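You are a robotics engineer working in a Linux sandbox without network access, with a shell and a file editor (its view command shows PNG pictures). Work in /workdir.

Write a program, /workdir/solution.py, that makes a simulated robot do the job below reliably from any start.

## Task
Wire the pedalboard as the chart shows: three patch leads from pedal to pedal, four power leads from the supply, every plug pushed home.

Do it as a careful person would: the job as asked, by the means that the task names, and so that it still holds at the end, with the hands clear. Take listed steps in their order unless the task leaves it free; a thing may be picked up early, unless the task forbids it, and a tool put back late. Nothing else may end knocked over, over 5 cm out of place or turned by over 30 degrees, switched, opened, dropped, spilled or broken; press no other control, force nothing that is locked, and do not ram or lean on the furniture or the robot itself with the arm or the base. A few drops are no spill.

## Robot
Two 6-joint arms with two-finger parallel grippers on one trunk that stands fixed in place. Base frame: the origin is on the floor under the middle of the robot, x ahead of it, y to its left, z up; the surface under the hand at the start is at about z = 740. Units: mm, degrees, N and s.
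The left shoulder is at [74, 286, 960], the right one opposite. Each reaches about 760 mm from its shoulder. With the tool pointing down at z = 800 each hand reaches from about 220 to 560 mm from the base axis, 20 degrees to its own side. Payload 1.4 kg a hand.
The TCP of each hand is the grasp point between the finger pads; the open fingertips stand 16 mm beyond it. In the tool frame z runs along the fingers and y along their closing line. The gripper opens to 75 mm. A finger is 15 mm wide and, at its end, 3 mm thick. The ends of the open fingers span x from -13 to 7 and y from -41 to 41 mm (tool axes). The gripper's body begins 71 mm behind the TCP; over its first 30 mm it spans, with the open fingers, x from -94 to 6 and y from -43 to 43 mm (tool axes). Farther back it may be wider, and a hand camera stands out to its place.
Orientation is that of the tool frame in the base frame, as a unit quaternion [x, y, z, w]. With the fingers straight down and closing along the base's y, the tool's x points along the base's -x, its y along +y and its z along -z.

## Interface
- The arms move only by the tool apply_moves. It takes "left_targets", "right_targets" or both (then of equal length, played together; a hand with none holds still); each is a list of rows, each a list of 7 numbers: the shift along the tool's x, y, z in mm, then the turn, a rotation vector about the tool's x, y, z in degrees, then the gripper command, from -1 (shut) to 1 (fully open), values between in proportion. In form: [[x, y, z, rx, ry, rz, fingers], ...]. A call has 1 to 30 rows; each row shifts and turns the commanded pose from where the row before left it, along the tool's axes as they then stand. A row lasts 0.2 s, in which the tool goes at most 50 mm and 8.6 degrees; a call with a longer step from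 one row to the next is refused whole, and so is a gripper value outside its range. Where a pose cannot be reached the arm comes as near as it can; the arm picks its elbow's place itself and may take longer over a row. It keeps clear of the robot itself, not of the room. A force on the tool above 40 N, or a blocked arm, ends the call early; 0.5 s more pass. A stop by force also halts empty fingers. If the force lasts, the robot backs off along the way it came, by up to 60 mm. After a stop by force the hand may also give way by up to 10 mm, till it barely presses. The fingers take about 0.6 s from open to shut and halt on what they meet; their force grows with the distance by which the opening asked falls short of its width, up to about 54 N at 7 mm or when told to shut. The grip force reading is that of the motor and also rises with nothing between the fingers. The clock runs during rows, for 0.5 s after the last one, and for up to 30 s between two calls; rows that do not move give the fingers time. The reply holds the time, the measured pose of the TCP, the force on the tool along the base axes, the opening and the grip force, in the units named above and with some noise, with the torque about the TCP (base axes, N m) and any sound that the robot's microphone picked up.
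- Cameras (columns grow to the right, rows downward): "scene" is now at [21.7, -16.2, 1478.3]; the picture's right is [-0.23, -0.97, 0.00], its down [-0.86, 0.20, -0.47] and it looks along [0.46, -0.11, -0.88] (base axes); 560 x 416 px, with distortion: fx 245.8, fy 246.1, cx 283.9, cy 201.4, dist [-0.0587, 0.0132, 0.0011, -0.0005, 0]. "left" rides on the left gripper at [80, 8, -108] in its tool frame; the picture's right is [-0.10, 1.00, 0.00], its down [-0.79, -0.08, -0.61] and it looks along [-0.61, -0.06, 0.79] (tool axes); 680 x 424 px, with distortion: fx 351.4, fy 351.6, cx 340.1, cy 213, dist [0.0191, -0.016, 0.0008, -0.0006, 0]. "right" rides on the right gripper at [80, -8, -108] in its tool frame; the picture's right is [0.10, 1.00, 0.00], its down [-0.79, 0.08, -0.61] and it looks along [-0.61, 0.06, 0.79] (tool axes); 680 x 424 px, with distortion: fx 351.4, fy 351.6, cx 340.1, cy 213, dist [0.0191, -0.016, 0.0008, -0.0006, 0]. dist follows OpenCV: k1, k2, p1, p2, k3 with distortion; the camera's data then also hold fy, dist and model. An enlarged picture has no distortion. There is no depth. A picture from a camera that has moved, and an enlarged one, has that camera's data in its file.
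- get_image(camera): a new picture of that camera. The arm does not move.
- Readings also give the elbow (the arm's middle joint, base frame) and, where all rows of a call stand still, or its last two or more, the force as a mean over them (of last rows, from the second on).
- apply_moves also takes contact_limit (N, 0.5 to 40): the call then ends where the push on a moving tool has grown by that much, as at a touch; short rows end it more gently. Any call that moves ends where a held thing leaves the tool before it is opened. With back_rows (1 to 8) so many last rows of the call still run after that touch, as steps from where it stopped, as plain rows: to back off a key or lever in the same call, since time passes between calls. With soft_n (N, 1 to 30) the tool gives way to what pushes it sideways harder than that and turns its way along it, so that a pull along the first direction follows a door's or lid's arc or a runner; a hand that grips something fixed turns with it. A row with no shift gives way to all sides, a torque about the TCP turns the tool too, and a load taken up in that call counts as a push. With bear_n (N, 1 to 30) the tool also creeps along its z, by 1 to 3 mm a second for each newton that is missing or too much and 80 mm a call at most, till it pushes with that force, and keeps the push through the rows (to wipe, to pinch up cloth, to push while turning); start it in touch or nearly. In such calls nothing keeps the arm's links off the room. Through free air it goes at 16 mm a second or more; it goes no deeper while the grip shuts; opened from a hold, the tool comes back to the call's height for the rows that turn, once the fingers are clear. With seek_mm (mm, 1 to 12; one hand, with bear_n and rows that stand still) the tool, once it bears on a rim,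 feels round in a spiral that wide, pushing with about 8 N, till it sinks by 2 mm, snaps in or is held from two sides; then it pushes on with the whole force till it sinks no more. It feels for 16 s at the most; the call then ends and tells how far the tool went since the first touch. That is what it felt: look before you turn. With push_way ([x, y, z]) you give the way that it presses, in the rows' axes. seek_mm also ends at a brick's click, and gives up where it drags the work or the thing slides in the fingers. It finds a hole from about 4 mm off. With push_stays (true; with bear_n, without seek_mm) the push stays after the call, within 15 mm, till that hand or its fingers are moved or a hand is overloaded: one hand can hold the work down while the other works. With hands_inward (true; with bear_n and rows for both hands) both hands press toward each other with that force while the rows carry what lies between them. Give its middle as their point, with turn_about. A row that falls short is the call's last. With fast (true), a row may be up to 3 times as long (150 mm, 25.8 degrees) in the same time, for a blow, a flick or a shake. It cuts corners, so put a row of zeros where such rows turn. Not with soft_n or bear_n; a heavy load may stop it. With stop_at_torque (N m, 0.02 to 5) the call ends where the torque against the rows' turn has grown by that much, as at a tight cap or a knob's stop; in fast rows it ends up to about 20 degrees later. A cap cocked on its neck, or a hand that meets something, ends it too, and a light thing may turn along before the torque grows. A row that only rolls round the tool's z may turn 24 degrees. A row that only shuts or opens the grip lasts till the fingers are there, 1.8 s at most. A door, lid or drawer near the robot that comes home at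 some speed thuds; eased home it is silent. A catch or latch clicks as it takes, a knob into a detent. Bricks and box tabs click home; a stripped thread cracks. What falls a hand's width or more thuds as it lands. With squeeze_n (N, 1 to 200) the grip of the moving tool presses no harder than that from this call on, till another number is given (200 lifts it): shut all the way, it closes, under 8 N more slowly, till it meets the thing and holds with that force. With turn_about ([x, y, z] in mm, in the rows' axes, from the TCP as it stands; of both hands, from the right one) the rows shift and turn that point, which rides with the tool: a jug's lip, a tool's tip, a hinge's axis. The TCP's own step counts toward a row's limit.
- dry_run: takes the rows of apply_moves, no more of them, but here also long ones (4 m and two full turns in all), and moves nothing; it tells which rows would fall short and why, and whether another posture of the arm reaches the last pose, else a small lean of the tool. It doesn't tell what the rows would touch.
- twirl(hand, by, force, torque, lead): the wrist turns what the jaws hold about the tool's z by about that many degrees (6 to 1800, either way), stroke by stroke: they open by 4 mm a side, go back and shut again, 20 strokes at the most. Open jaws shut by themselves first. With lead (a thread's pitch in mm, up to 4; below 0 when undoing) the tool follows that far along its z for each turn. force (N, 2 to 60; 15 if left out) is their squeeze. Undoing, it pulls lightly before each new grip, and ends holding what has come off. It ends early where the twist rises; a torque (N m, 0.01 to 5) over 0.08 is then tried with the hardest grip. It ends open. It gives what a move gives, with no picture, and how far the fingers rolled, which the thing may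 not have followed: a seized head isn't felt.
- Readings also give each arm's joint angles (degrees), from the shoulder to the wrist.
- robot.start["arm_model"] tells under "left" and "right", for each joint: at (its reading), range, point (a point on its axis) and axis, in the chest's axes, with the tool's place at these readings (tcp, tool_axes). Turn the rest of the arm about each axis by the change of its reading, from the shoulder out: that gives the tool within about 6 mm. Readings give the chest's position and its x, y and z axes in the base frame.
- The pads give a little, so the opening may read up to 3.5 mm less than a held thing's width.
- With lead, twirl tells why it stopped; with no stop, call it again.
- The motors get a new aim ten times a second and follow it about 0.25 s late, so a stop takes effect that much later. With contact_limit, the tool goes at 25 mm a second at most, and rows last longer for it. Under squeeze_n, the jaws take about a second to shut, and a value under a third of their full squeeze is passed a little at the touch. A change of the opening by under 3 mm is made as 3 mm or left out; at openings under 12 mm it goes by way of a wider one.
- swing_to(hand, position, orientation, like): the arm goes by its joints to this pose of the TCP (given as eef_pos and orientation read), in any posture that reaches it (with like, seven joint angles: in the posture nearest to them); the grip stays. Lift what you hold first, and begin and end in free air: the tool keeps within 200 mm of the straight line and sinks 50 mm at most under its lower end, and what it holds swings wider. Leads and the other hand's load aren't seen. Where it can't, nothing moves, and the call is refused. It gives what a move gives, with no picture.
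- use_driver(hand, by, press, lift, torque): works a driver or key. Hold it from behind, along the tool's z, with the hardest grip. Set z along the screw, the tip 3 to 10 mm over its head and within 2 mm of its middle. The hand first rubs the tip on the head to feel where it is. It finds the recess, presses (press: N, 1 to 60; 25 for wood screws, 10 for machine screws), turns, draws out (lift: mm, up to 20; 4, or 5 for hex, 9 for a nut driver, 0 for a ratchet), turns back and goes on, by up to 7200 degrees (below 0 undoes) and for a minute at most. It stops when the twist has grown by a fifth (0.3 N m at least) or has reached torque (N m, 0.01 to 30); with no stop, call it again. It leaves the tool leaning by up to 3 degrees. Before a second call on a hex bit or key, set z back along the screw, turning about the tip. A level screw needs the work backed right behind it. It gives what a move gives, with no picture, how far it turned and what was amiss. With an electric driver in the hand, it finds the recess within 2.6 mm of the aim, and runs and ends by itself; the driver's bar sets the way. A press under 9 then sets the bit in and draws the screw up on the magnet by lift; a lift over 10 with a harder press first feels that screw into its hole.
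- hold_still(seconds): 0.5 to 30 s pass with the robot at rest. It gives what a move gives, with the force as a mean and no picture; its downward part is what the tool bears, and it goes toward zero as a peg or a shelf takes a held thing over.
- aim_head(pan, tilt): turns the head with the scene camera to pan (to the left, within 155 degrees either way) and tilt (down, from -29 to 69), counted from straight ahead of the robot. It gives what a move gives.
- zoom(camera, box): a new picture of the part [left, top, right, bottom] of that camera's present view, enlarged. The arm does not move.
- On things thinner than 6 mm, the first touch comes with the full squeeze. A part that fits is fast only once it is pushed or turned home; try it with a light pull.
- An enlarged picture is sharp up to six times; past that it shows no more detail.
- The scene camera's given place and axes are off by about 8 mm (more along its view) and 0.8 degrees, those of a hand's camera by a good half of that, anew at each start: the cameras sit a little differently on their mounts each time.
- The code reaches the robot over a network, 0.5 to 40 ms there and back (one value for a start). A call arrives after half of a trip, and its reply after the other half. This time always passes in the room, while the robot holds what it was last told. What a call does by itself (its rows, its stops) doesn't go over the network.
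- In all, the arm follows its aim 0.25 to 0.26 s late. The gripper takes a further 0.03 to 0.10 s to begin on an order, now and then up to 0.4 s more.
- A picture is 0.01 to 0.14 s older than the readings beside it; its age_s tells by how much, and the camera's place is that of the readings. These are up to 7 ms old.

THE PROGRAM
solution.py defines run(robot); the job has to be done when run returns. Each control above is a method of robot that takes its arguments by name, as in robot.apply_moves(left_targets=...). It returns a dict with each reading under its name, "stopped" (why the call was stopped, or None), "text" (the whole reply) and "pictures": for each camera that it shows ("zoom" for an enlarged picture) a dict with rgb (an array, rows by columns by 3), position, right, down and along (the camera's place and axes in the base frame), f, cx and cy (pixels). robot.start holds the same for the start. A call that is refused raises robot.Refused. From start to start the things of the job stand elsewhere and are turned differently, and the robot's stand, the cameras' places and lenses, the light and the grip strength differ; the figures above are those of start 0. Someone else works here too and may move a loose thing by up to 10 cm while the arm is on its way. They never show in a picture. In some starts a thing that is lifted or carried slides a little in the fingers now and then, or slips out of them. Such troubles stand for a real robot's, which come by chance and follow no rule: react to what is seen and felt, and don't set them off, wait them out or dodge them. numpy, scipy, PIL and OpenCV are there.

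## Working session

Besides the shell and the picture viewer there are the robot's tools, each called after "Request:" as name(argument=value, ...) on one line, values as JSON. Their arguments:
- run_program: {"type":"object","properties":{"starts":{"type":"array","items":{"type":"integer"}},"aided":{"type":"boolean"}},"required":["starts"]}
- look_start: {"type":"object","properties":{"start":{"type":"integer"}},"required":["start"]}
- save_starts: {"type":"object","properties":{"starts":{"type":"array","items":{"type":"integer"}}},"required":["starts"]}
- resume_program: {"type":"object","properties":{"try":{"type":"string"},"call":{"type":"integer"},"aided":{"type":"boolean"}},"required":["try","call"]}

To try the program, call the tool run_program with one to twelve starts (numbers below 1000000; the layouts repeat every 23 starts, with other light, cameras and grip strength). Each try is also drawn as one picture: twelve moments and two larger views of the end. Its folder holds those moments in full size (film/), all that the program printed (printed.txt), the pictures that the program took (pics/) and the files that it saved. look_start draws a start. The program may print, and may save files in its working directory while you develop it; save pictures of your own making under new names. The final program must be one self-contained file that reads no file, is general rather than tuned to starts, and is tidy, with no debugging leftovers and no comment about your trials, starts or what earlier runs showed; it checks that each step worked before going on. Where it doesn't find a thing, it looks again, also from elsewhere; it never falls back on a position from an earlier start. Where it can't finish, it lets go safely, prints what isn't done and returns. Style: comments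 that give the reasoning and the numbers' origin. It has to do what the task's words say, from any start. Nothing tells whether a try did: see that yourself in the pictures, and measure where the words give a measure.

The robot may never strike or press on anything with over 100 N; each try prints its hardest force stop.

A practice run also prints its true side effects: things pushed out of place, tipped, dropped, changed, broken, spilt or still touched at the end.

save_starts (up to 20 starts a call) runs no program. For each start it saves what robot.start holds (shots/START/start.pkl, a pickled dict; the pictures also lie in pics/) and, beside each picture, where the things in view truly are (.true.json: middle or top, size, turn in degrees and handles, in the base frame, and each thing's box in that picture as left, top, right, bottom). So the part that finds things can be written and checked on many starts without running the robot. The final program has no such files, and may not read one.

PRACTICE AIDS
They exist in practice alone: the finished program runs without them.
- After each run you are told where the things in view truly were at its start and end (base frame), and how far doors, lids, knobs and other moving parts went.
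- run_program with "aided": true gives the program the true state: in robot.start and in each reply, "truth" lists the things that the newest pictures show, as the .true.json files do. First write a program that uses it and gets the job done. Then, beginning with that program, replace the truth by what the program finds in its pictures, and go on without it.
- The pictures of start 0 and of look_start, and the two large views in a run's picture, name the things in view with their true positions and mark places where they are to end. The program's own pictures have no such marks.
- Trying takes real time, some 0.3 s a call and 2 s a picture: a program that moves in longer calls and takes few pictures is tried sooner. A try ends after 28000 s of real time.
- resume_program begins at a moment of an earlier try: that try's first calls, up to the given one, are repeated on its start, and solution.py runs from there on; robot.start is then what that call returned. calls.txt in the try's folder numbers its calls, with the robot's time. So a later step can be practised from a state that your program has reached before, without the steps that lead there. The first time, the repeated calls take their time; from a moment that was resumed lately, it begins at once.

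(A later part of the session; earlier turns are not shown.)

View /workdir/dev/m1.png

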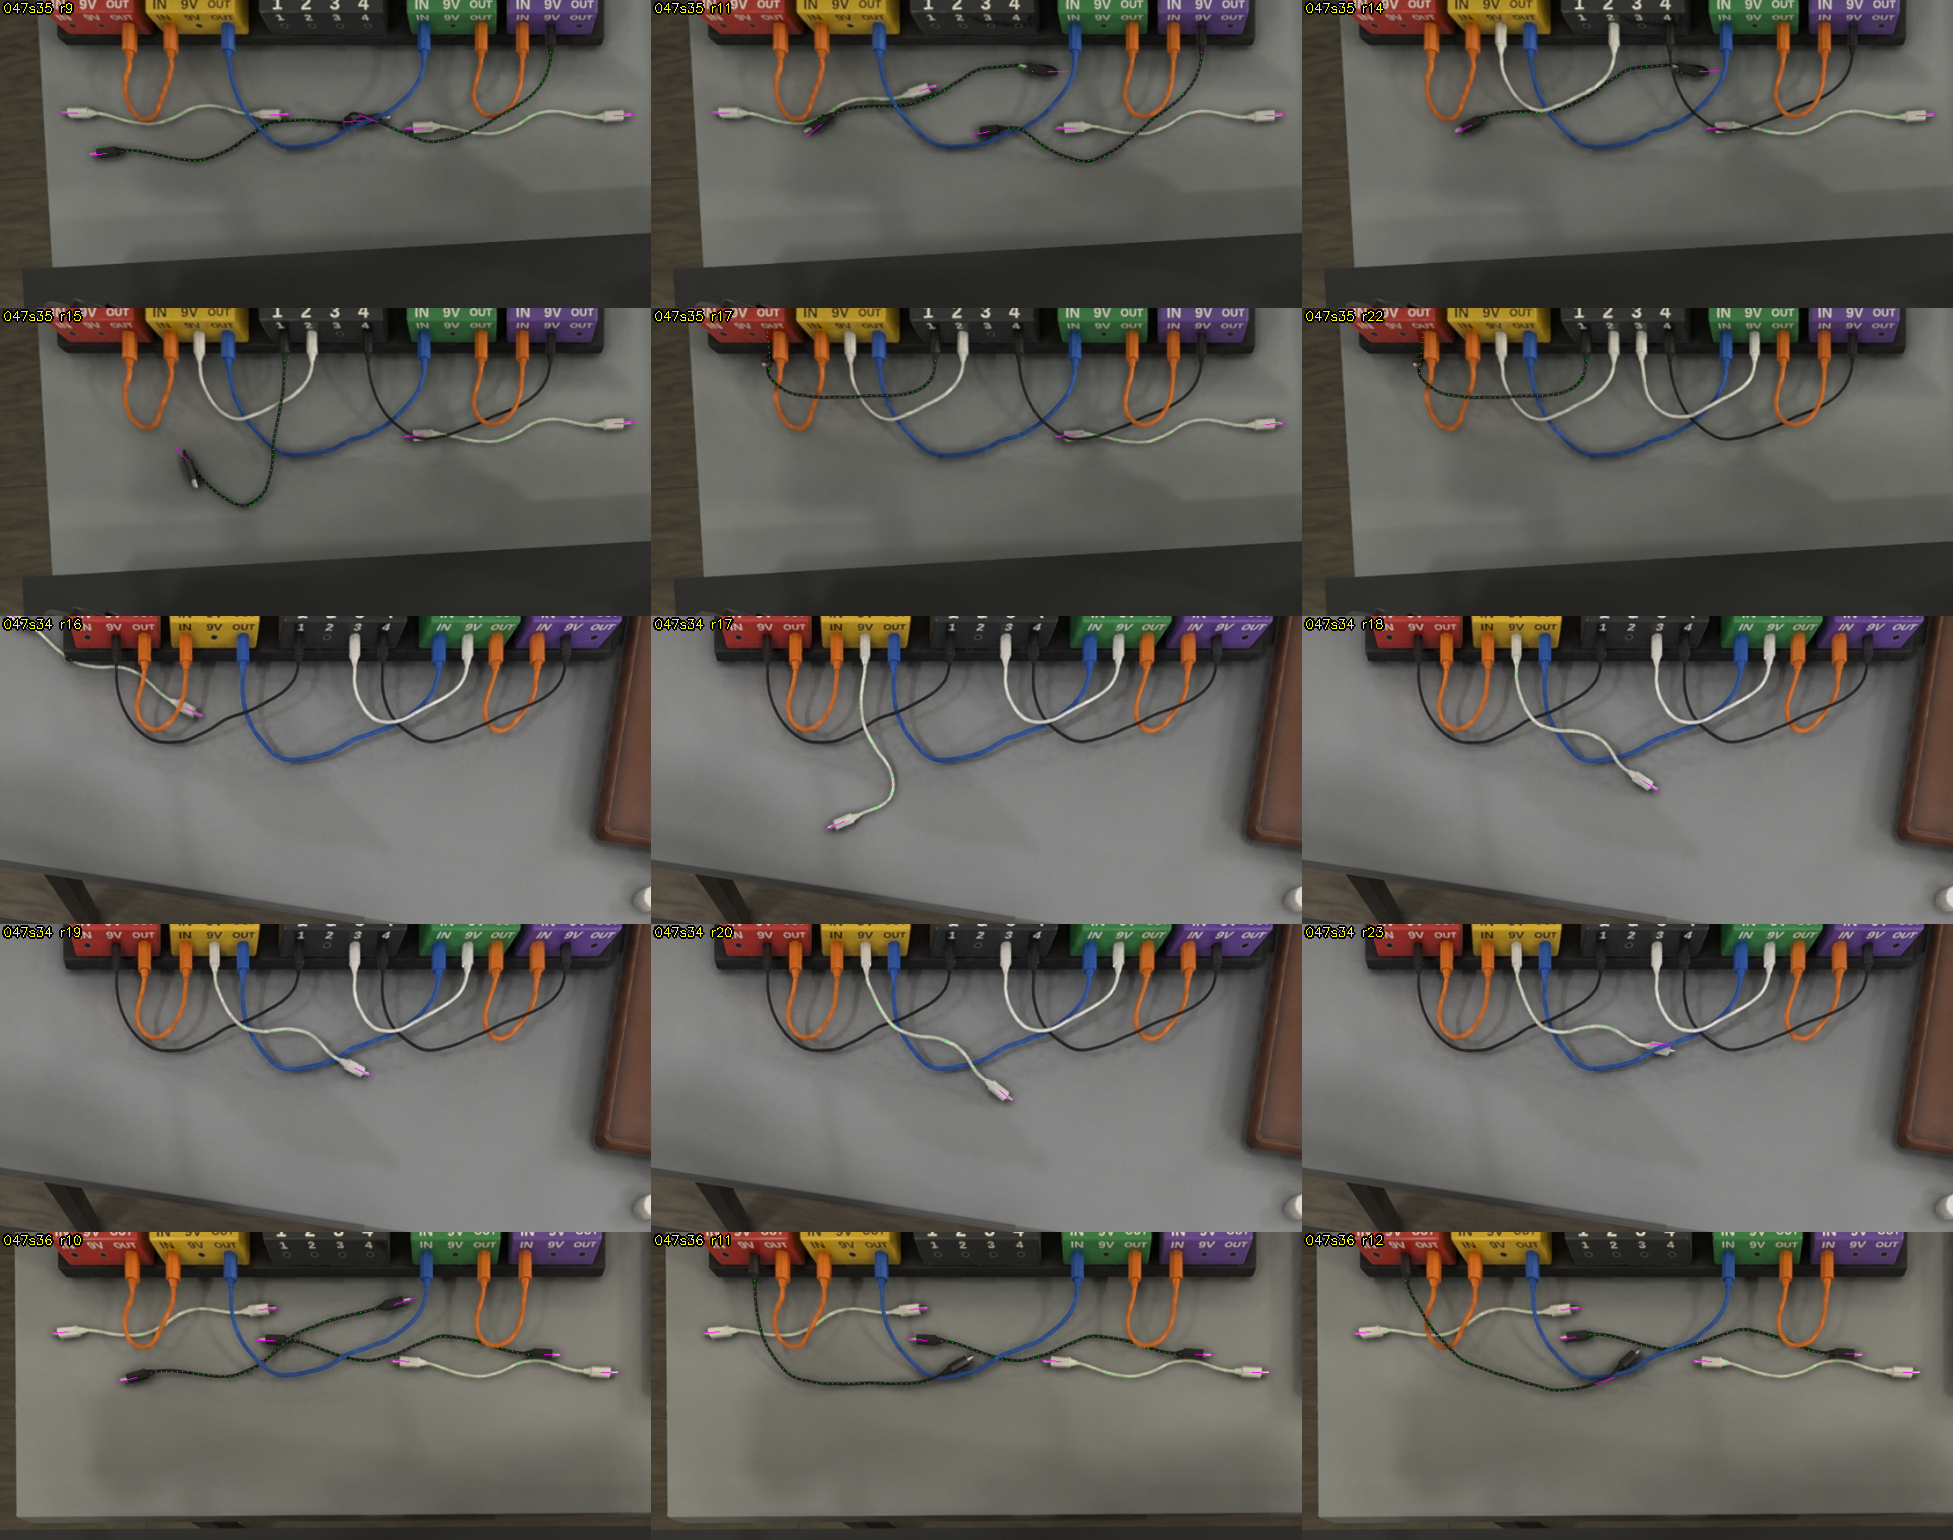

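```bash
cd /workdir/dev; wc -l p1.py p2.py p3.py p4.py; cat p1.py
```

```text
   531 p1.py
   322 p2.py
   339 p3.py
   575 p4.py
  1767 total
"""Wires the pedalboard: first the three patch leads, then the four power leads.

The lettering on the pedals ties the three cameras and both arms to the board. The scene camera
finds the leads; a hand camera then measures one plug, on the table and again between the fingers,
and the hand pushes it into its socket until it snaps. After each plug the table is looked over
anew, so a plug that has slipped, rolled or been moved is simply taken from where it now lies.

Lengths are mm, angles degrees, forces N. Unless said otherwise places are in the board's frame:
origin in the middle of the row of sockets, x into the sockets, y to the left, z up. A heading is
the way a pin or a hand points, seen from above; 0 is into the sockets.
"""
from collections import namedtuple
import copy

import cv2
import numpy as np
from PIL import Image, ImageDraw, ImageFont
from scipy.spatial.transform import Rotation
import dbg  #DBG

# ---------------------------------------------------------------------------------------------
# The job and its things. Sizes are measured on the parts in enlarged pictures.

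PEDALS = {'DRIVE': 243., 'PHASE': 137., 'DELAY': -137., 'REVERB': -243.}   # y of their middles
JACKS = {'IN': 31., '9V': 0., 'OUT': -31.}                                  # y from a pedal's middle
SOCKETS = {f'{pedal} {jack}': y + dy for pedal, y in PEDALS.items() for jack, dy in JACKS.items()}
SOCKETS.update({f'supply {n}': 75. - 30 * n for n in (1, 2, 3, 4)})
TOP = 23.05          # the tops of the pedals and of the supply
TABLE = -41.
SOCKET_HEIGHT = 781.  # base frame: the surface at 740, less TABLE

# The chart behind the board, each line with the colour of the lead that is cut to its length.
Line = namedtuple('Line', 'colour left right')
CHART = [Line('orange', 'DRIVE OUT', 'PHASE IN'), Line('blue', 'PHASE OUT', 'DELAY IN'),
         Line('orange', 'DELAY OUT', 'REVERB IN'),
         Line('black', 'DRIVE 9V', 'supply 1'), Line('white', 'PHASE 9V', 'supply 2'),
         Line('white', 'supply 3', 'DELAY 9V'), Line('black', 'supply 4', 'REVERB 9V')]

# A plug is a pin, an eight-sided body and a strain relief. The pads take it `grip` behind the
# body's front: far enough back for the fingers to stay 3 mm off the pedal when it is home.
# Between the pads, which hide a little of it, it seems `held` wide.
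Kind = namedtuple('Kind', 'width body relief pin grip held')
PATCH = Kind(13., 28., 8., 30., 16.5, 13.)
POWER = Kind(10.3, 21.5, 9., 9.5, 14.3, 10.)
KIND = {'orange': PATCH, 'blue': PATCH, 'white': POWER, 'black': POWER}
TAKES = {socket: KIND[line.colour] for line in CHART for socket in line[1:]}
CABLE = {'orange': 150., 'blue': 312., 'white': 189., 'black': 281.}      # from relief to relief

Plug = namedtuple('Plug', 'middle heading score')     # middle of the body; score 1.2 if all is seen
Lead = namedtuple('Lead', 'colour plugs socket course')   # loose plugs; the socket that holds the rest


class Miss(Exception):
    """A step didn't work. The job goes on from a fresh look at the table."""


# ---------------------------------------------------------------------------------------------
# Geometry. All of it takes stacks of values as well as single ones.

RAD = np.pi / 180
EX, EY, EZ = np.eye(3)


def norm(v):
    return np.linalg.norm(v, axis=-1)


def wrap(angle):
    return (angle + 180) % 360 - 180


def ramp(x, low, high):
    return np.clip((x - low) / (high - low), 0, 1)


def towards(heading):
    return np.stack([np.cos(heading * RAD), np.sin(heading * RAD), np.zeros(np.shape(heading))], -1)


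def bearing(v):
    return np.arctan2(v[..., 1], v[..., 0]) / RAD


def rotm(v):
    """Rotation vector (radians) to matrix."""
    v = np.array(v, float)
    return Rotation.from_rotvec(v.reshape(-1, 3)).as_matrix().reshape(v.shape[:-1] + (3, 3))


def rotv(R):
    return Rotation.from_matrix(np.array(R).reshape(-1, 3, 3)).as_rotvec().reshape(R.shape[:-1])


def about(axis, angle):
    return rotm(np.multiply.outer(angle, axis) * RAD)


def back(R):
    return np.swapaxes(R, -1, -2)


def apply(R, v):
    return (R @ np.asarray(v)[..., None])[..., 0]


def posture(heading, tilt=30., roll=0.):
    """Tool axes. Tilted by 30 degrees the fingers' slanting front edge stands nearly upright, clear
    of the pedals, and the hand camera sees plug and socket together."""
    return about(EZ, heading) @ about(EX, roll) @ about(EY, -tilt) @ np.diag([-1., 1, -1])


def heading_of(R):
    return bearing(np.cross(R[..., 1], EZ))


def corners(xs, ys, zs):
    return np.array([(x, y, z) for x in xs for y in ys for z in zs], float)


# ---------------------------------------------------------------------------------------------
# Pictures, and where a camera stands as told by the board's lettering.

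def pick(image, px):
    """The image's values at any array of (column, row)."""
    flat = np.float32(px).reshape(-1, 2)
    block = np.zeros((len(flat) // 1000 + 1, 1000, 2), np.float32)   # remap wants a plane of places
    block.reshape(-1, 2)[:len(flat)] = flat
    out = cv2.remap(image, block, None, cv2.INTER_LINEAR, borderMode=cv2.BORDER_REPLICATE)
    return out.reshape(-1, *image.shape[2:])[:len(flat)].reshape(px.shape[:-1] + image.shape[2:])


class View:
    """A picture with its lens, and the camera's place p and axes R in the frame of the moment."""

    def __init__(self, reply):
        picture, = reply['pictures'].values()
        self.rgb = picture['rgb']
        self.size = np.array(self.rgb.shape[1::-1])
        self.f = np.array([picture['f'], picture.get('fy', picture['f'])])
        self.centre = np.array([picture['cx'], picture['cy']])
        self.dist = np.array(picture.get('dist', np.zeros(5)), float)
        self.p = np.array(picture['position'], float)
        self.R = rotm(rotv(np.array([picture['right'], picture['down'], picture['along']]).T))

    def at(self, p, R):
        view = copy.copy(self)
        view.p, view.R = p, R
        return view

    def project(self, X):
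        X = (X - self.p) @ self.R
        x, y = (np.clip(X[..., i] / np.maximum(X[..., 2], 1e-3), -1.7, 1.7) for i in (0, 1))
        if self.dist.any():
            k1, k2, p1, p2, k3 = self.dist
            r = x * x + y * y
            x, y = x * k + 2 * p1 * x * y + p2 * (r + 2 * x * x), y * k + p1 * (r + 2 * y * y) + 2 * p2 * x * y
        return np.stack([x, y], -1) * self.f + self.centre

    def shows(self, X, border=0):
        px = self.project(X)
        return ((px > border) & (px < self.size - 1 - border)).all(-1)

    def colours(self, X):
        return pick(self.rgb, self.project(X))

    def drop(self, X, z):
        """X, moved along the line of sight to the height z."""
        return self.p + (X - self.p) * ((z - self.p[2]) / (X[..., 2] - self.p[2]))[..., None]

    def box(self, X):
        px = self.project(X)
        low = np.clip(px.min(0), 0, self.size - 20)
        return [*map(float, low), *map(float, np.clip(px.max(0), low + 20, self.size))]


FINE = 3    # pixels per mm of the marks' patterns
Mark = namedtuple('Mark', 'middle right down pattern channel small')


def lettering(text, width, height):
    sheet = Image.new('L', (900, 160))
    pen = ImageDraw.Draw(sheet)
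    pen.text((20, 20), text, 255, ImageFont.load_default(100), stroke_width=2)
    if text == '1':     # the supply's 1 has a foot, that of the built-in font has none
        left, _, right, bottom = sheet.getbbox()
        pen.rectangle((left, bottom - 11, right + 16, bottom - 1), 255)
    size = round(width * FINE), round(height * FINE)
    ink = cv2.resize(np.float32(sheet.crop(sheet.getbbox())), size, interpolation=cv2.INTER_AREA)
    return cv2.GaussianBlur(np.pad(ink, 2 * FINE), (0, 0), 1.)


def socket_ring(radius, face):
    r = np.hypot(*np.mgrid[-7 * FINE:7 * FINE + 1, -7 * FINE:7 * FINE + 1]) / FINE
    return cv2.GaussianBlur(np.float32(np.where(r < radius, 0, np.where(r < radius + .7, 150, face))), (0, 0), 1.)


def board_marks():
    """All that is printed on the board, and its sockets, each with the colour channel that shows
    it best against its paint: red, yellow (with black letters), green, violet and black."""
    marks = []

    def add(middle, right, down, pattern, channel, small=False):
        marks.append(Mark(np.array(middle, float), right, down, pattern, np.float32(channel), small))

    for name, dy, height, ink, paint in (('DRIVE', -.2, 15.8, EY, EX), ('PHASE', -.3, 14, -EX, EX),
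                                         ('DELAY', .6, 14.8, EX, EY), ('REVERB', -.1, 11.7, EY, EZ)):
        add((75.6, PEDALS[name] + dy, TOP), EY, EX, lettering(name, 67.5, height), ink)
        for jack, w, h, on_top, radius in (('IN', 12.6, 10, 1.06, 3.6), ('9V', 16.2, 10, 1.06, 3.15),
                                           ('OUT', 23.3, 8.2, 1, 3.6)):
            y = SOCKETS[f'{name} {jack}']
            add((0, y, 14.75), -EY, -EZ, lettering(jack, w, h), ink)
            add((9.1, y, TOP), -EY, -EX, lettering(jack, w * on_top, h * on_top), ink)
            add((-.4, y, 0), -EY, -EZ, socket_ring(radius, 200), paint, True)
    grey = .3, .4, .3
    for n in '1234':
        y = SOCKETS[f'supply {n}']
        add((0, y, 14.75), -EY, -EZ, lettering(n, 7.7 if n == '4' else 6.9, 10), grey)
        add((10.6, y + .2, TOP), -EY, -EX, lettering(n, 11 if n == '4' else 9.8, 14.2), grey)
        add((-.4, y, 0), -EY, -EZ, socket_ring(3.15, 15), grey, True)
    add((39.6, -.6, TOP), -EY, -EX, lettering('9 V SUPPLY', 88, 11.2), grey)
    return marks


MARKS = board_marks()


def find_marks(view, reach):
    """The marks that show within `reach` mm of where the view expects them: their places on the
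    board, and the points in their planes where they seem to be."""
    def vertex(before, at, after):
        return .5 * (before - after) / min(before - 2 * at + after, -1e-9)

    found = []
    for mark in MARKS:
        sight = (mark.middle - view.p) / norm(mark.middle - view.p)
        facing = sight @ np.cross(mark.right, mark.down) > .2
        # The rings are alike and 30 mm apart, so a wide search would mix them up.
        if not facing or not view.shows(mark.middle, -reach) or (mark.small and reach > 15):
            continue
        m = int(reach * FINE)
        h, w = mark.pattern.shape
        i, j = np.mgrid[-m:h + m, -m:w + m]
        X = mark.middle + ((j - (w - 1) / 2)[..., None] * mark.right + (i - (h - 1) / 2)[..., None] * mark.down) / FINE
        match = cv2.matchTemplate(view.colours(X).astype(np.float32) @ mark.channel, mark.pattern, cv2.TM_CCOEFF_NORMED)
        i, j = np.unravel_index(match.argmax(), match.shape)
        if match[i, j] > .62 and 0 < i < 2 * m and 0 < j < 2 * m and view.shows(X[i:i + h:h - 1, j:j + w:w - 1]).all():
            shift = ((j - m + vertex(*match[i, j - 1:j + 2])) * mark.right
                     + (i - m + vertex(*match[i - 1:i + 2, j])) * mark.down)
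            found.append((mark.middle, mark.middle + shift / FINE))
    return np.array(found).reshape(-1, 2, 3).transpose(1, 0, 2)


def resect(view, spread, turn, reaches):
    """Moves the view to where the marks fit, from within about `spread` mm and `turn` degrees.
    Gives the new view, how many marks agree, and the information matrix of its shift and turn."""
    given, prior = view, np.diag(np.repeat([spread, turn * RAD], 3) ** -2.)
    for reach in reaches:
        X, seen = find_marks(view, reach)
        if len(X) < 3:
            return given, 0, None
        px = view.project(seen)
        for slack in np.r_[np.geomspace(2 * reach, 1, 10), 1, 1]:    # wrong matches lose weight by and by
            now = view.project(X)
            slopes = np.stack([(view.project(X - .01 * e) - now) / .01 for e in np.eye(3)]
                              + [(view.project(X - 1e-4 * np.cross(e, X - view.p)) - now) / 1e-4 for e in np.eye(3)], -1)
            # A mark is good to 0.2 pixels and to the 0.12 mm of its measured place.
            noise = np.hypot(.2, .12 * view.f[0] / ((X - view.p) @ view.R[:, 2]))[:, None]
            error, slopes = (px - now) / noise, slopes / noise[..., None]
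            weight = (1 + (norm(error) / (2.5 * slack)) ** 2) ** -2 / slack ** 2
            info = np.einsum('n,nia,nib->ab', weight, slopes, slopes)
            pull = prior @ np.r_[given.p - view.p, rotv(given.R @ view.R.T)]
            step = np.linalg.solve(info + prior, np.einsum('n,nia,ni->a', weight, slopes, error) + pull)
            view = view.at(view.p + step[:3], rotm(step[3:]) @ view.R)
    return view, (norm(error) < 3).sum(), info


def board_shift(views, reach):
    """How the board has slid on the table, seen by cameras whose places are known: (shift, turn),
    or None if too few marks agree."""
    X, seen = [], []
    for view in views:
        a, b = find_marks(view, reach)
        X.append(a[:, :2] @ [1, 1j])
        seen.append(view.drop(b, a[:, 2])[:, :2] @ [1, 1j])
    X, seen = np.concatenate(X), np.concatenate(seen)
    if len(X) < 6:
        return None
    error = np.abs(seen - X)
    for slack in np.geomspace(reach, .4, 8):
        weight = (1 + (error / slack) ** 2) ** -2
        a, b = weight @ X / weight.sum(), weight @ seen / weight.sum()
        turn = np.angle(weight @ ((seen - b) * np.conj(X - a)))
        shift = b - a * np.exp(1j * turn)
        error = np.abs(seen - shift - X * np.exp(1j * turn))
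    return (np.array([shift.real, shift.imag, 0]), turn / RAD) if (error < .8).sum() >= 6 else None


def find_board(view):
    """The board's origin and axes in the base frame, roughly, from the row of four painted tops;
    and the share of that paint which is seen."""
    x, y = np.mgrid[250:900:4, -600:600:4]
    tops = np.dstack([x, y, np.full(x.shape, SOCKET_HEIGHT + TOP)])
    hsv = cv2.cvtColor(view.colours(tops), cv2.COLOR_RGB2HSV_FULL).astype(float)
    paints = [cv2.blur(np.float32((np.abs(wrap(hsv[..., 0] * 360 / 256 - hue)) < within) & (hsv[..., 1] > vivid)), (22, 28))
              for hue, within, vivid in ((0, 14, 110), (46, 14, 110), (132, 35, 70), (262, 28, 70))]
    best = -1, None, None
    for turn in np.arange(-40., 41):
        c, s, _ = towards(turn) / 4
        share = sum(cv2.warpAffine(paint, np.array([[1, 0, -dy * c], [0, 1, dy * s]]), paint.shape[::-1])
                    for paint, dy in zip(paints, PEDALS.values())) / 4
        i = np.unravel_index(share.argmax(), share.shape)
        if share[i] > best[0]:
            best = share[i], tops[i], about(EZ, turn)
    share, middle, axes = best
    return middle - axes @ [52, 0, TOP], axes, share


# ---------------------------------------------------------------------------------------------
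# Finding plugs and cables.

class Plan:
    """A piece of the table as from straight above, a pixel a mm, at the height of a lying plug's
    axis; with a mask (0 to 1) for each colour of lead."""
    HEIGHT = TABLE + 5.5

    def __init__(self, views, low, high):
        self.low = np.round(low[:2])
        x, y = np.mgrid[self.low[0]:high[0], self.low[1]:high[1]]
        self.places = X = np.dstack([x, y, np.full(x.shape, self.HEIGHT)])
        self.rgb = views[0].colours(X)
        for view in views[1:]:
            self.rgb = np.where(view.shows(X, 2)[..., None], view.colours(X), self.rgb)
        seen = np.any([view.shows(X) for view in views], 0) & ((x < -5) | (np.abs(y) > 322))     # all but the board
        if not seen.any():
            raise Miss('the camera does not see the table')
        # Colours are taken as log ratios to the ground around, which removes light, cast and
        # shade. On the grey table orange is 1.5 redder than blue, blue is -1.1, white is 0.45
        # lighter and black 1.1 darker; the ramps reach about halfway there.
        table = np.where(seen[..., None], self.rgb, np.uint8(np.median(self.rgb[seen], 0)))
        ground = np.log(cv2.medianBlur(table, 45) + np.float32(4))
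        ratio = np.log(self.rgb + np.float32(4)) - ground
        tone, warmth, level = ratio.mean(2), ratio[..., 0] - ratio[..., 2], ground.mean(2)
        plain = ramp(np.abs(warmth), .6, .35)
        dark_ground = np.minimum(level - np.percentile(level[seen], 65) + .35, 0)   # grey isn't white there
        masks = {'orange': ramp(warmth, .5, 1), 'blue': ramp(-warmth, .35, .75),
                 'white': ramp(tone + dark_ground, .08, .3) * plain, 'black': ramp(-tone, .35, .8) * plain}
        self.masks = {colour: mask * seen for colour, mask in masks.items()}
        hue = ground[..., 0] - ground[..., 2]
        self.off_table = cv2.blur(np.float32((dark_ground < -.1) | (np.abs(hue - np.median(hue[seen])) > .25) | ~seen), (41, 41))
        self.ridges = {colour: cv2.GaussianBlur(mask, (0, 0), .8) for colour, mask in self.masks.items()}

    def read(self, image, X):
        return pick(image, (X[..., :2] - self.low)[..., ::-1])

    def draw(self, image, X, value, width):
        cv2.polylines(image, [np.int32(X[:, :2] - self.low)[:, ::-1].copy()], False, value, width)

    def filled(self, colour, plug):
        """The share of this plug's body that shows its colour. A cable in its place fills 0.35."""
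        kind = KIND[colour]
        spots = corners(np.linspace(-.45, .45, 8) * kind.body, np.linspace(-.4, .4, 5) * kind.width, (0,))
        return self.read(self.masks[colour], plug.middle + spots @ about(EZ, plug.heading).T).mean()

    def plugs(self, colour, headings=np.arange(0., 360, 10)):
        """Whatever may be a plug of this colour, the best first. A body is full of the colour and
        has none beside it or ahead; a cable goes on from its rear."""
        kind, mask = KIND[colour], self.masks[colour]
        l, w = kind.body / 2, kind.width / 2
        spots, weights = [], []
        for start, end, across, weight in ((1 - l, l - 1, np.linspace(1 - w, w - 1, 4), 1),
                                           (-l, l, (-w - 3.5, -w - 1.5, w + 1.5, w + 3.5), -.6),
                                           (l + 1.5, l + 5, (.5 - w, 1.5 - w, w - 1.5, w - .5), -.4),
                                           (-l - 10, -l - 5, (-w - .5, w + .5), -.2),
                                           (-l - 12, -l - 1, (0,), .2)):
            spots.append(corners(np.linspace(start, end, int((end - start) / 3) + 2), across, (0,)))
            weights += [weight / len(spots[-1])] * len(spots[-1])
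        spots = np.concatenate(spots)

        def fit(X, heading):
            return self.read(mask, X[..., None, :] + spots @ back(about(EZ, heading))) @ weights

        X = np.argwhere(cv2.blur(mask, (7, 7))[::2, ::2] > .66) * 2 + self.low
        X = np.c_[X, np.full(len(X), self.HEIGHT)]
        scores, guesses = fit(X[:, None], headings), []
        while scores.size and scores.max() > .55 and len(guesses) < 30:
            i, j = np.unravel_index(scores.argmax(), scores.shape)
            near = np.mgrid[-2:2.1:.5, -2:2.1:.5, -9:9.1:1.5].reshape(3, -1).T
            score = fit(X[i] + near * [1, 1, 0], headings[j] + near[:, 2])
            best = np.average(near, 0, np.exp((score - score.max()) / .015))
            plug = Plug(X[i] + best * [1, 1, 0], wrap(headings[j] + best[2]), score.max())
            scores[np.ix_(norm(X - plug.middle) < kind.width, np.abs(wrap(headings - plug.heading)) < 120)] = 0
            # Front and rear look much alike; 30 mm of cable tell them apart.
            gaps = self.follow(colour, root(kind, plug), plug.heading + 180, 30)[-1].cost[0]
            guesses.append((plug.score - .03 * gaps, plug))
        plugs = []
        for worth, plug in sorted(guesses, key=lambda guess: -guess[0]):
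            offsets = [np.abs((plug.middle - other.middle) @ about(EZ, other.heading)) for other in plugs]
            if worth > .5 and not any(along < kind.body and across < .7 * kind.width for along, across, _ in offsets):
                plugs.append(plug)
        return plugs

    Step = namedtuple('Step', 'place heading cost parent')

    def follow(self, colour, place, heading, length):
        """The 400 cheapest ways that a cable may take from here, in steps of 3 mm. Bends and steps
        off its colour cost, so it runs straight on under or across another cable."""
        turns = np.arange(-12., 13, 4)
        steps = [self.Step(np.array([place]), np.array([heading]), np.zeros(1), np.zeros(1, int))]
        for _ in range(int(length / 3)):
            last = steps[-1]
            parent, turn = np.repeat(np.arange(len(last.cost)), len(turns)), np.tile(turns, len(last.cost))
            heading = last.heading[parent] + turn
            place = last.place[parent] + 3 * towards(heading)
            cost = last.cost[parent] + (turn / 20) ** 2 + ramp(self.read(self.ridges[colour], place), .85, .1)
            order = np.argsort(cost)
            alike = np.round(np.c_[place[:, :2] / 1.2, heading % 360 / 8]) @ [1e6, 1e2, 1]
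            keep = order[np.sort(np.unique(alike[order], return_index=True)[1])][:400]
            steps.append(self.Step(place[keep], heading[keep], cost[keep], parent[keep]))
        return steps

    @staticmethod
    def join(steps, colour, plug):
        """What it costs to take this plug for the far end of the cable in `steps`, and its course.
        A true lead costs under 10, or some 30 where much of it is hidden."""
        end = root(KIND[colour], plug)
        costs = [step.cost + (norm(step.place - end) / 2.5) ** 2 + (wrap(step.heading - plug.heading) / 20) ** 2
                 + ((3 * n - CABLE[colour]) / 15) ** 2 for n, step in enumerate(steps)]
        n = int(np.argmin([cost.min() for cost in costs]))
        return costs[n].min() + 30 * max(1.05 - plug.score, 0), Plan.course(steps[:n + 1], costs[n].argmin())

    @staticmethod
    def course(steps, i=0):
        """The places along the i-th cheapest of the ways in `steps`."""
        places = []
        for step in steps[::-1]:
            places.append(step.place[i])
            i = step.parent[i]
        return np.array(places[::-1])


def root(kind, plug):
    """Where the cable leaves a plug."""
    return plug.middle - towards(plug.heading) * (kind.body / 2 + kind.relief - 2)


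def body_edges(kind):
    """The 24 edges of a plug's body (x along the pin), and the normals of the two faces at each."""
    def around(angles):
        return np.roll(towards(angles), 1, -1)

    angles = np.arange(8) * 45.
    corner = around(angles + 22.5) * kind.width / 2 / np.cos(22.5 * RAD)
    following, half, cap, face = np.roll(corner, -1, 0), EX * kind.body / 2, np.tile(EX, (8, 1)), around(angles + 45)
    ends = np.stack([np.r_[corner + half, corner + half, corner - half],
                     np.r_[corner - half, following + half, following - half]], 1)
    return ends, np.stack([np.r_[around(angles), cap, -cap], np.r_[face, face, face]], 1)


def fit_plug(view, kind, middle, axes, spread, turn):
    """Fits the body's edges to an enlarged picture; its known size gives the distance. `spread` is
    how far it may be off (lengthwise in the picture, across, along the sight) and `turn` how far
    turned (roll, pitch, yaw). Gives its middle and axes, and the edges' mean strength."""
    edges, normals = body_edges(kind)
    sight = (middle - view.p) / norm(middle - view.p)
    across = np.cross(sight, axes[:, 0]) / norm(np.cross(sight, axes[:, 0]))
    ways = np.array([np.cross(across, sight), across, sight])
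    sigma = np.r_[spread, np.array(turn) * RAD]
    scale = view.f[0] / ((middle - view.p) @ view.R[:, 2])        # pixels per mm
    image = cv2.GaussianBlur(np.log(view.rgb + np.float32(25)), (0, 0), max(.04 * scale, .6))
    # This filter answers to a step and not to a slope, so soft shadows don't draw the fit.
    sharp = np.float32([.25, .25, 0, -.75, -.75, 0, .75, .75, 0, -.25, -.25])[:, None]
    n, cell = 90, .1 * scale                                      # each edge is sought 9 mm around
    grid = np.mgrid[-n:n + 1, -n:n + 1].transpose(1, 2, 0) * cell
    rng = np.random.default_rng(0)

    def pose(u):
        x = u * sigma
        return middle + x[:, :3] @ ways, axes @ rotm(x[:, 3:] * [0, 1, 1]) @ rotm(x[:, 3:] * EX)

    def strength(u, maps):
        p, R = pose(u)
        off = view.project(p[:, None] + pieces.mean(1) @ back(R)) - centres
        at = np.clip(np.einsum('sab,nsb->nsa', frames, off) / cell, -n, n) + n
        at[..., 0] += np.arange(len(pieces)) * (2 * n + 1)
        return pick(maps, at[..., ::-1]) @ weights / weights.sum()

    best = np.zeros((1, 6))
    for width, reaches in ((1., (6, 4, 3, 2, 1, 0)), (.25, (3, 2, 1, 0))):
        (p,), (R,) = pose(best)
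        seen = (np.einsum('ei,efi->ef', (view.p - p) @ R - edges[:, 0], normals) > 0).any(1)
        pieces = np.array([(a + (b - a) * i / parts, a + (b - a) * (i + 1) / parts) for a, b in edges[seen]
                           for parts in [3 if a[0] != b[0] else 1] for i in range(parts)])
        px = view.project(p + pieces @ R.T)
        centres, lengths = px.mean(1), norm(px[:, 1] - px[:, 0]) + 1e-6
        along = (px[:, 1] - px[:, 0]) / lengths[:, None]
        frames = np.stack([along[:, ::-1] * [1, -1], along], 1)
        weights = lengths * np.where(pieces[:, 0, 0] != pieces[:, 1, 0], .6, 1)
        # For each piece of edge, a map of how strongly an edge of its length and slant shows.
        maps = np.concatenate([np.log1p(norm(cv2.filter2D(cv2.blur(
            pick(image, centre + grid @ frame), (2 * int(.4 * length / cell) + 1, 1)), -1, sharp)) / .03)
            for centre, frame, length in zip(centres, frames, lengths)])
        u = best + width * np.r_[np.zeros((1, 6)), rng.normal(size=(int(12000 * width), 6))]
        for reach in reaches:     # breed the best poses, on edges that are widened less and less
            widened = cv2.dilate(maps, np.ones((2 * reach + 1, 1)))
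            widened = cv2.GaussianBlur(widened, (1, 0), 0, sigmaY=.5 + reach / 2) if reach else maps
            jitter = np.minimum(.03 * (1 + reach) / (sigma * [1, 1, .2, 5, 12, 12]), .5)
            for _ in range(3):
                top = u[np.argsort(.012 * (u ** 2).sum(1) - strength(u, widened))[:30 + 30 * reach]]
                a, b, c = top[rng.integers(len(top), size=(3, 500 + 300 * reach))]
                u = np.r_[top, a + rng.uniform(0, .6, (len(a), 1)) * (b - c) + jitter * rng.normal(size=a.shape)]
        best = top[:5].mean(0)[None]
    (p,), (R,) = pose(best)
    dbg.fit(view, kind, middle, axes, spread, turn, p, R, strength(best, maps)[0])  #DBG
    return p, R, strength(best, maps)[0]


def find_finger(views, outline):
    """The shift that lays a finger's outline (pixels, clockwise) on an edge from dark to light. The
    fingers are what stays dark in the pictures from all places."""
    px, out = [], []
    for a, b in zip(outline, outline[1:]):
        px += [*np.linspace(a, b, 14)[1:-1]]
        out += [(b - a)[::-1] * [1, -1] / norm(b - a)] * 12
    light = np.minimum(np.max([view.rgb.mean(2) / np.median(view.rgb) for view in views], 0), 1.1).astype(np.float32)
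    best = np.zeros(2)
    for reach, step, probe in ((36, 1.5, 2), (2, .1, 1)):
        shifts = best + np.mgrid[-reach:reach:step, -reach:reach:step].reshape(2, -1).T
        outside, inside = (pick(light, shifts[:, None] + px + side * np.array(out)) for side in (probe, -probe))
        best = shifts[np.tanh((outside - inside) * probe ** 2).mean(1).argmax()]
    return best
```

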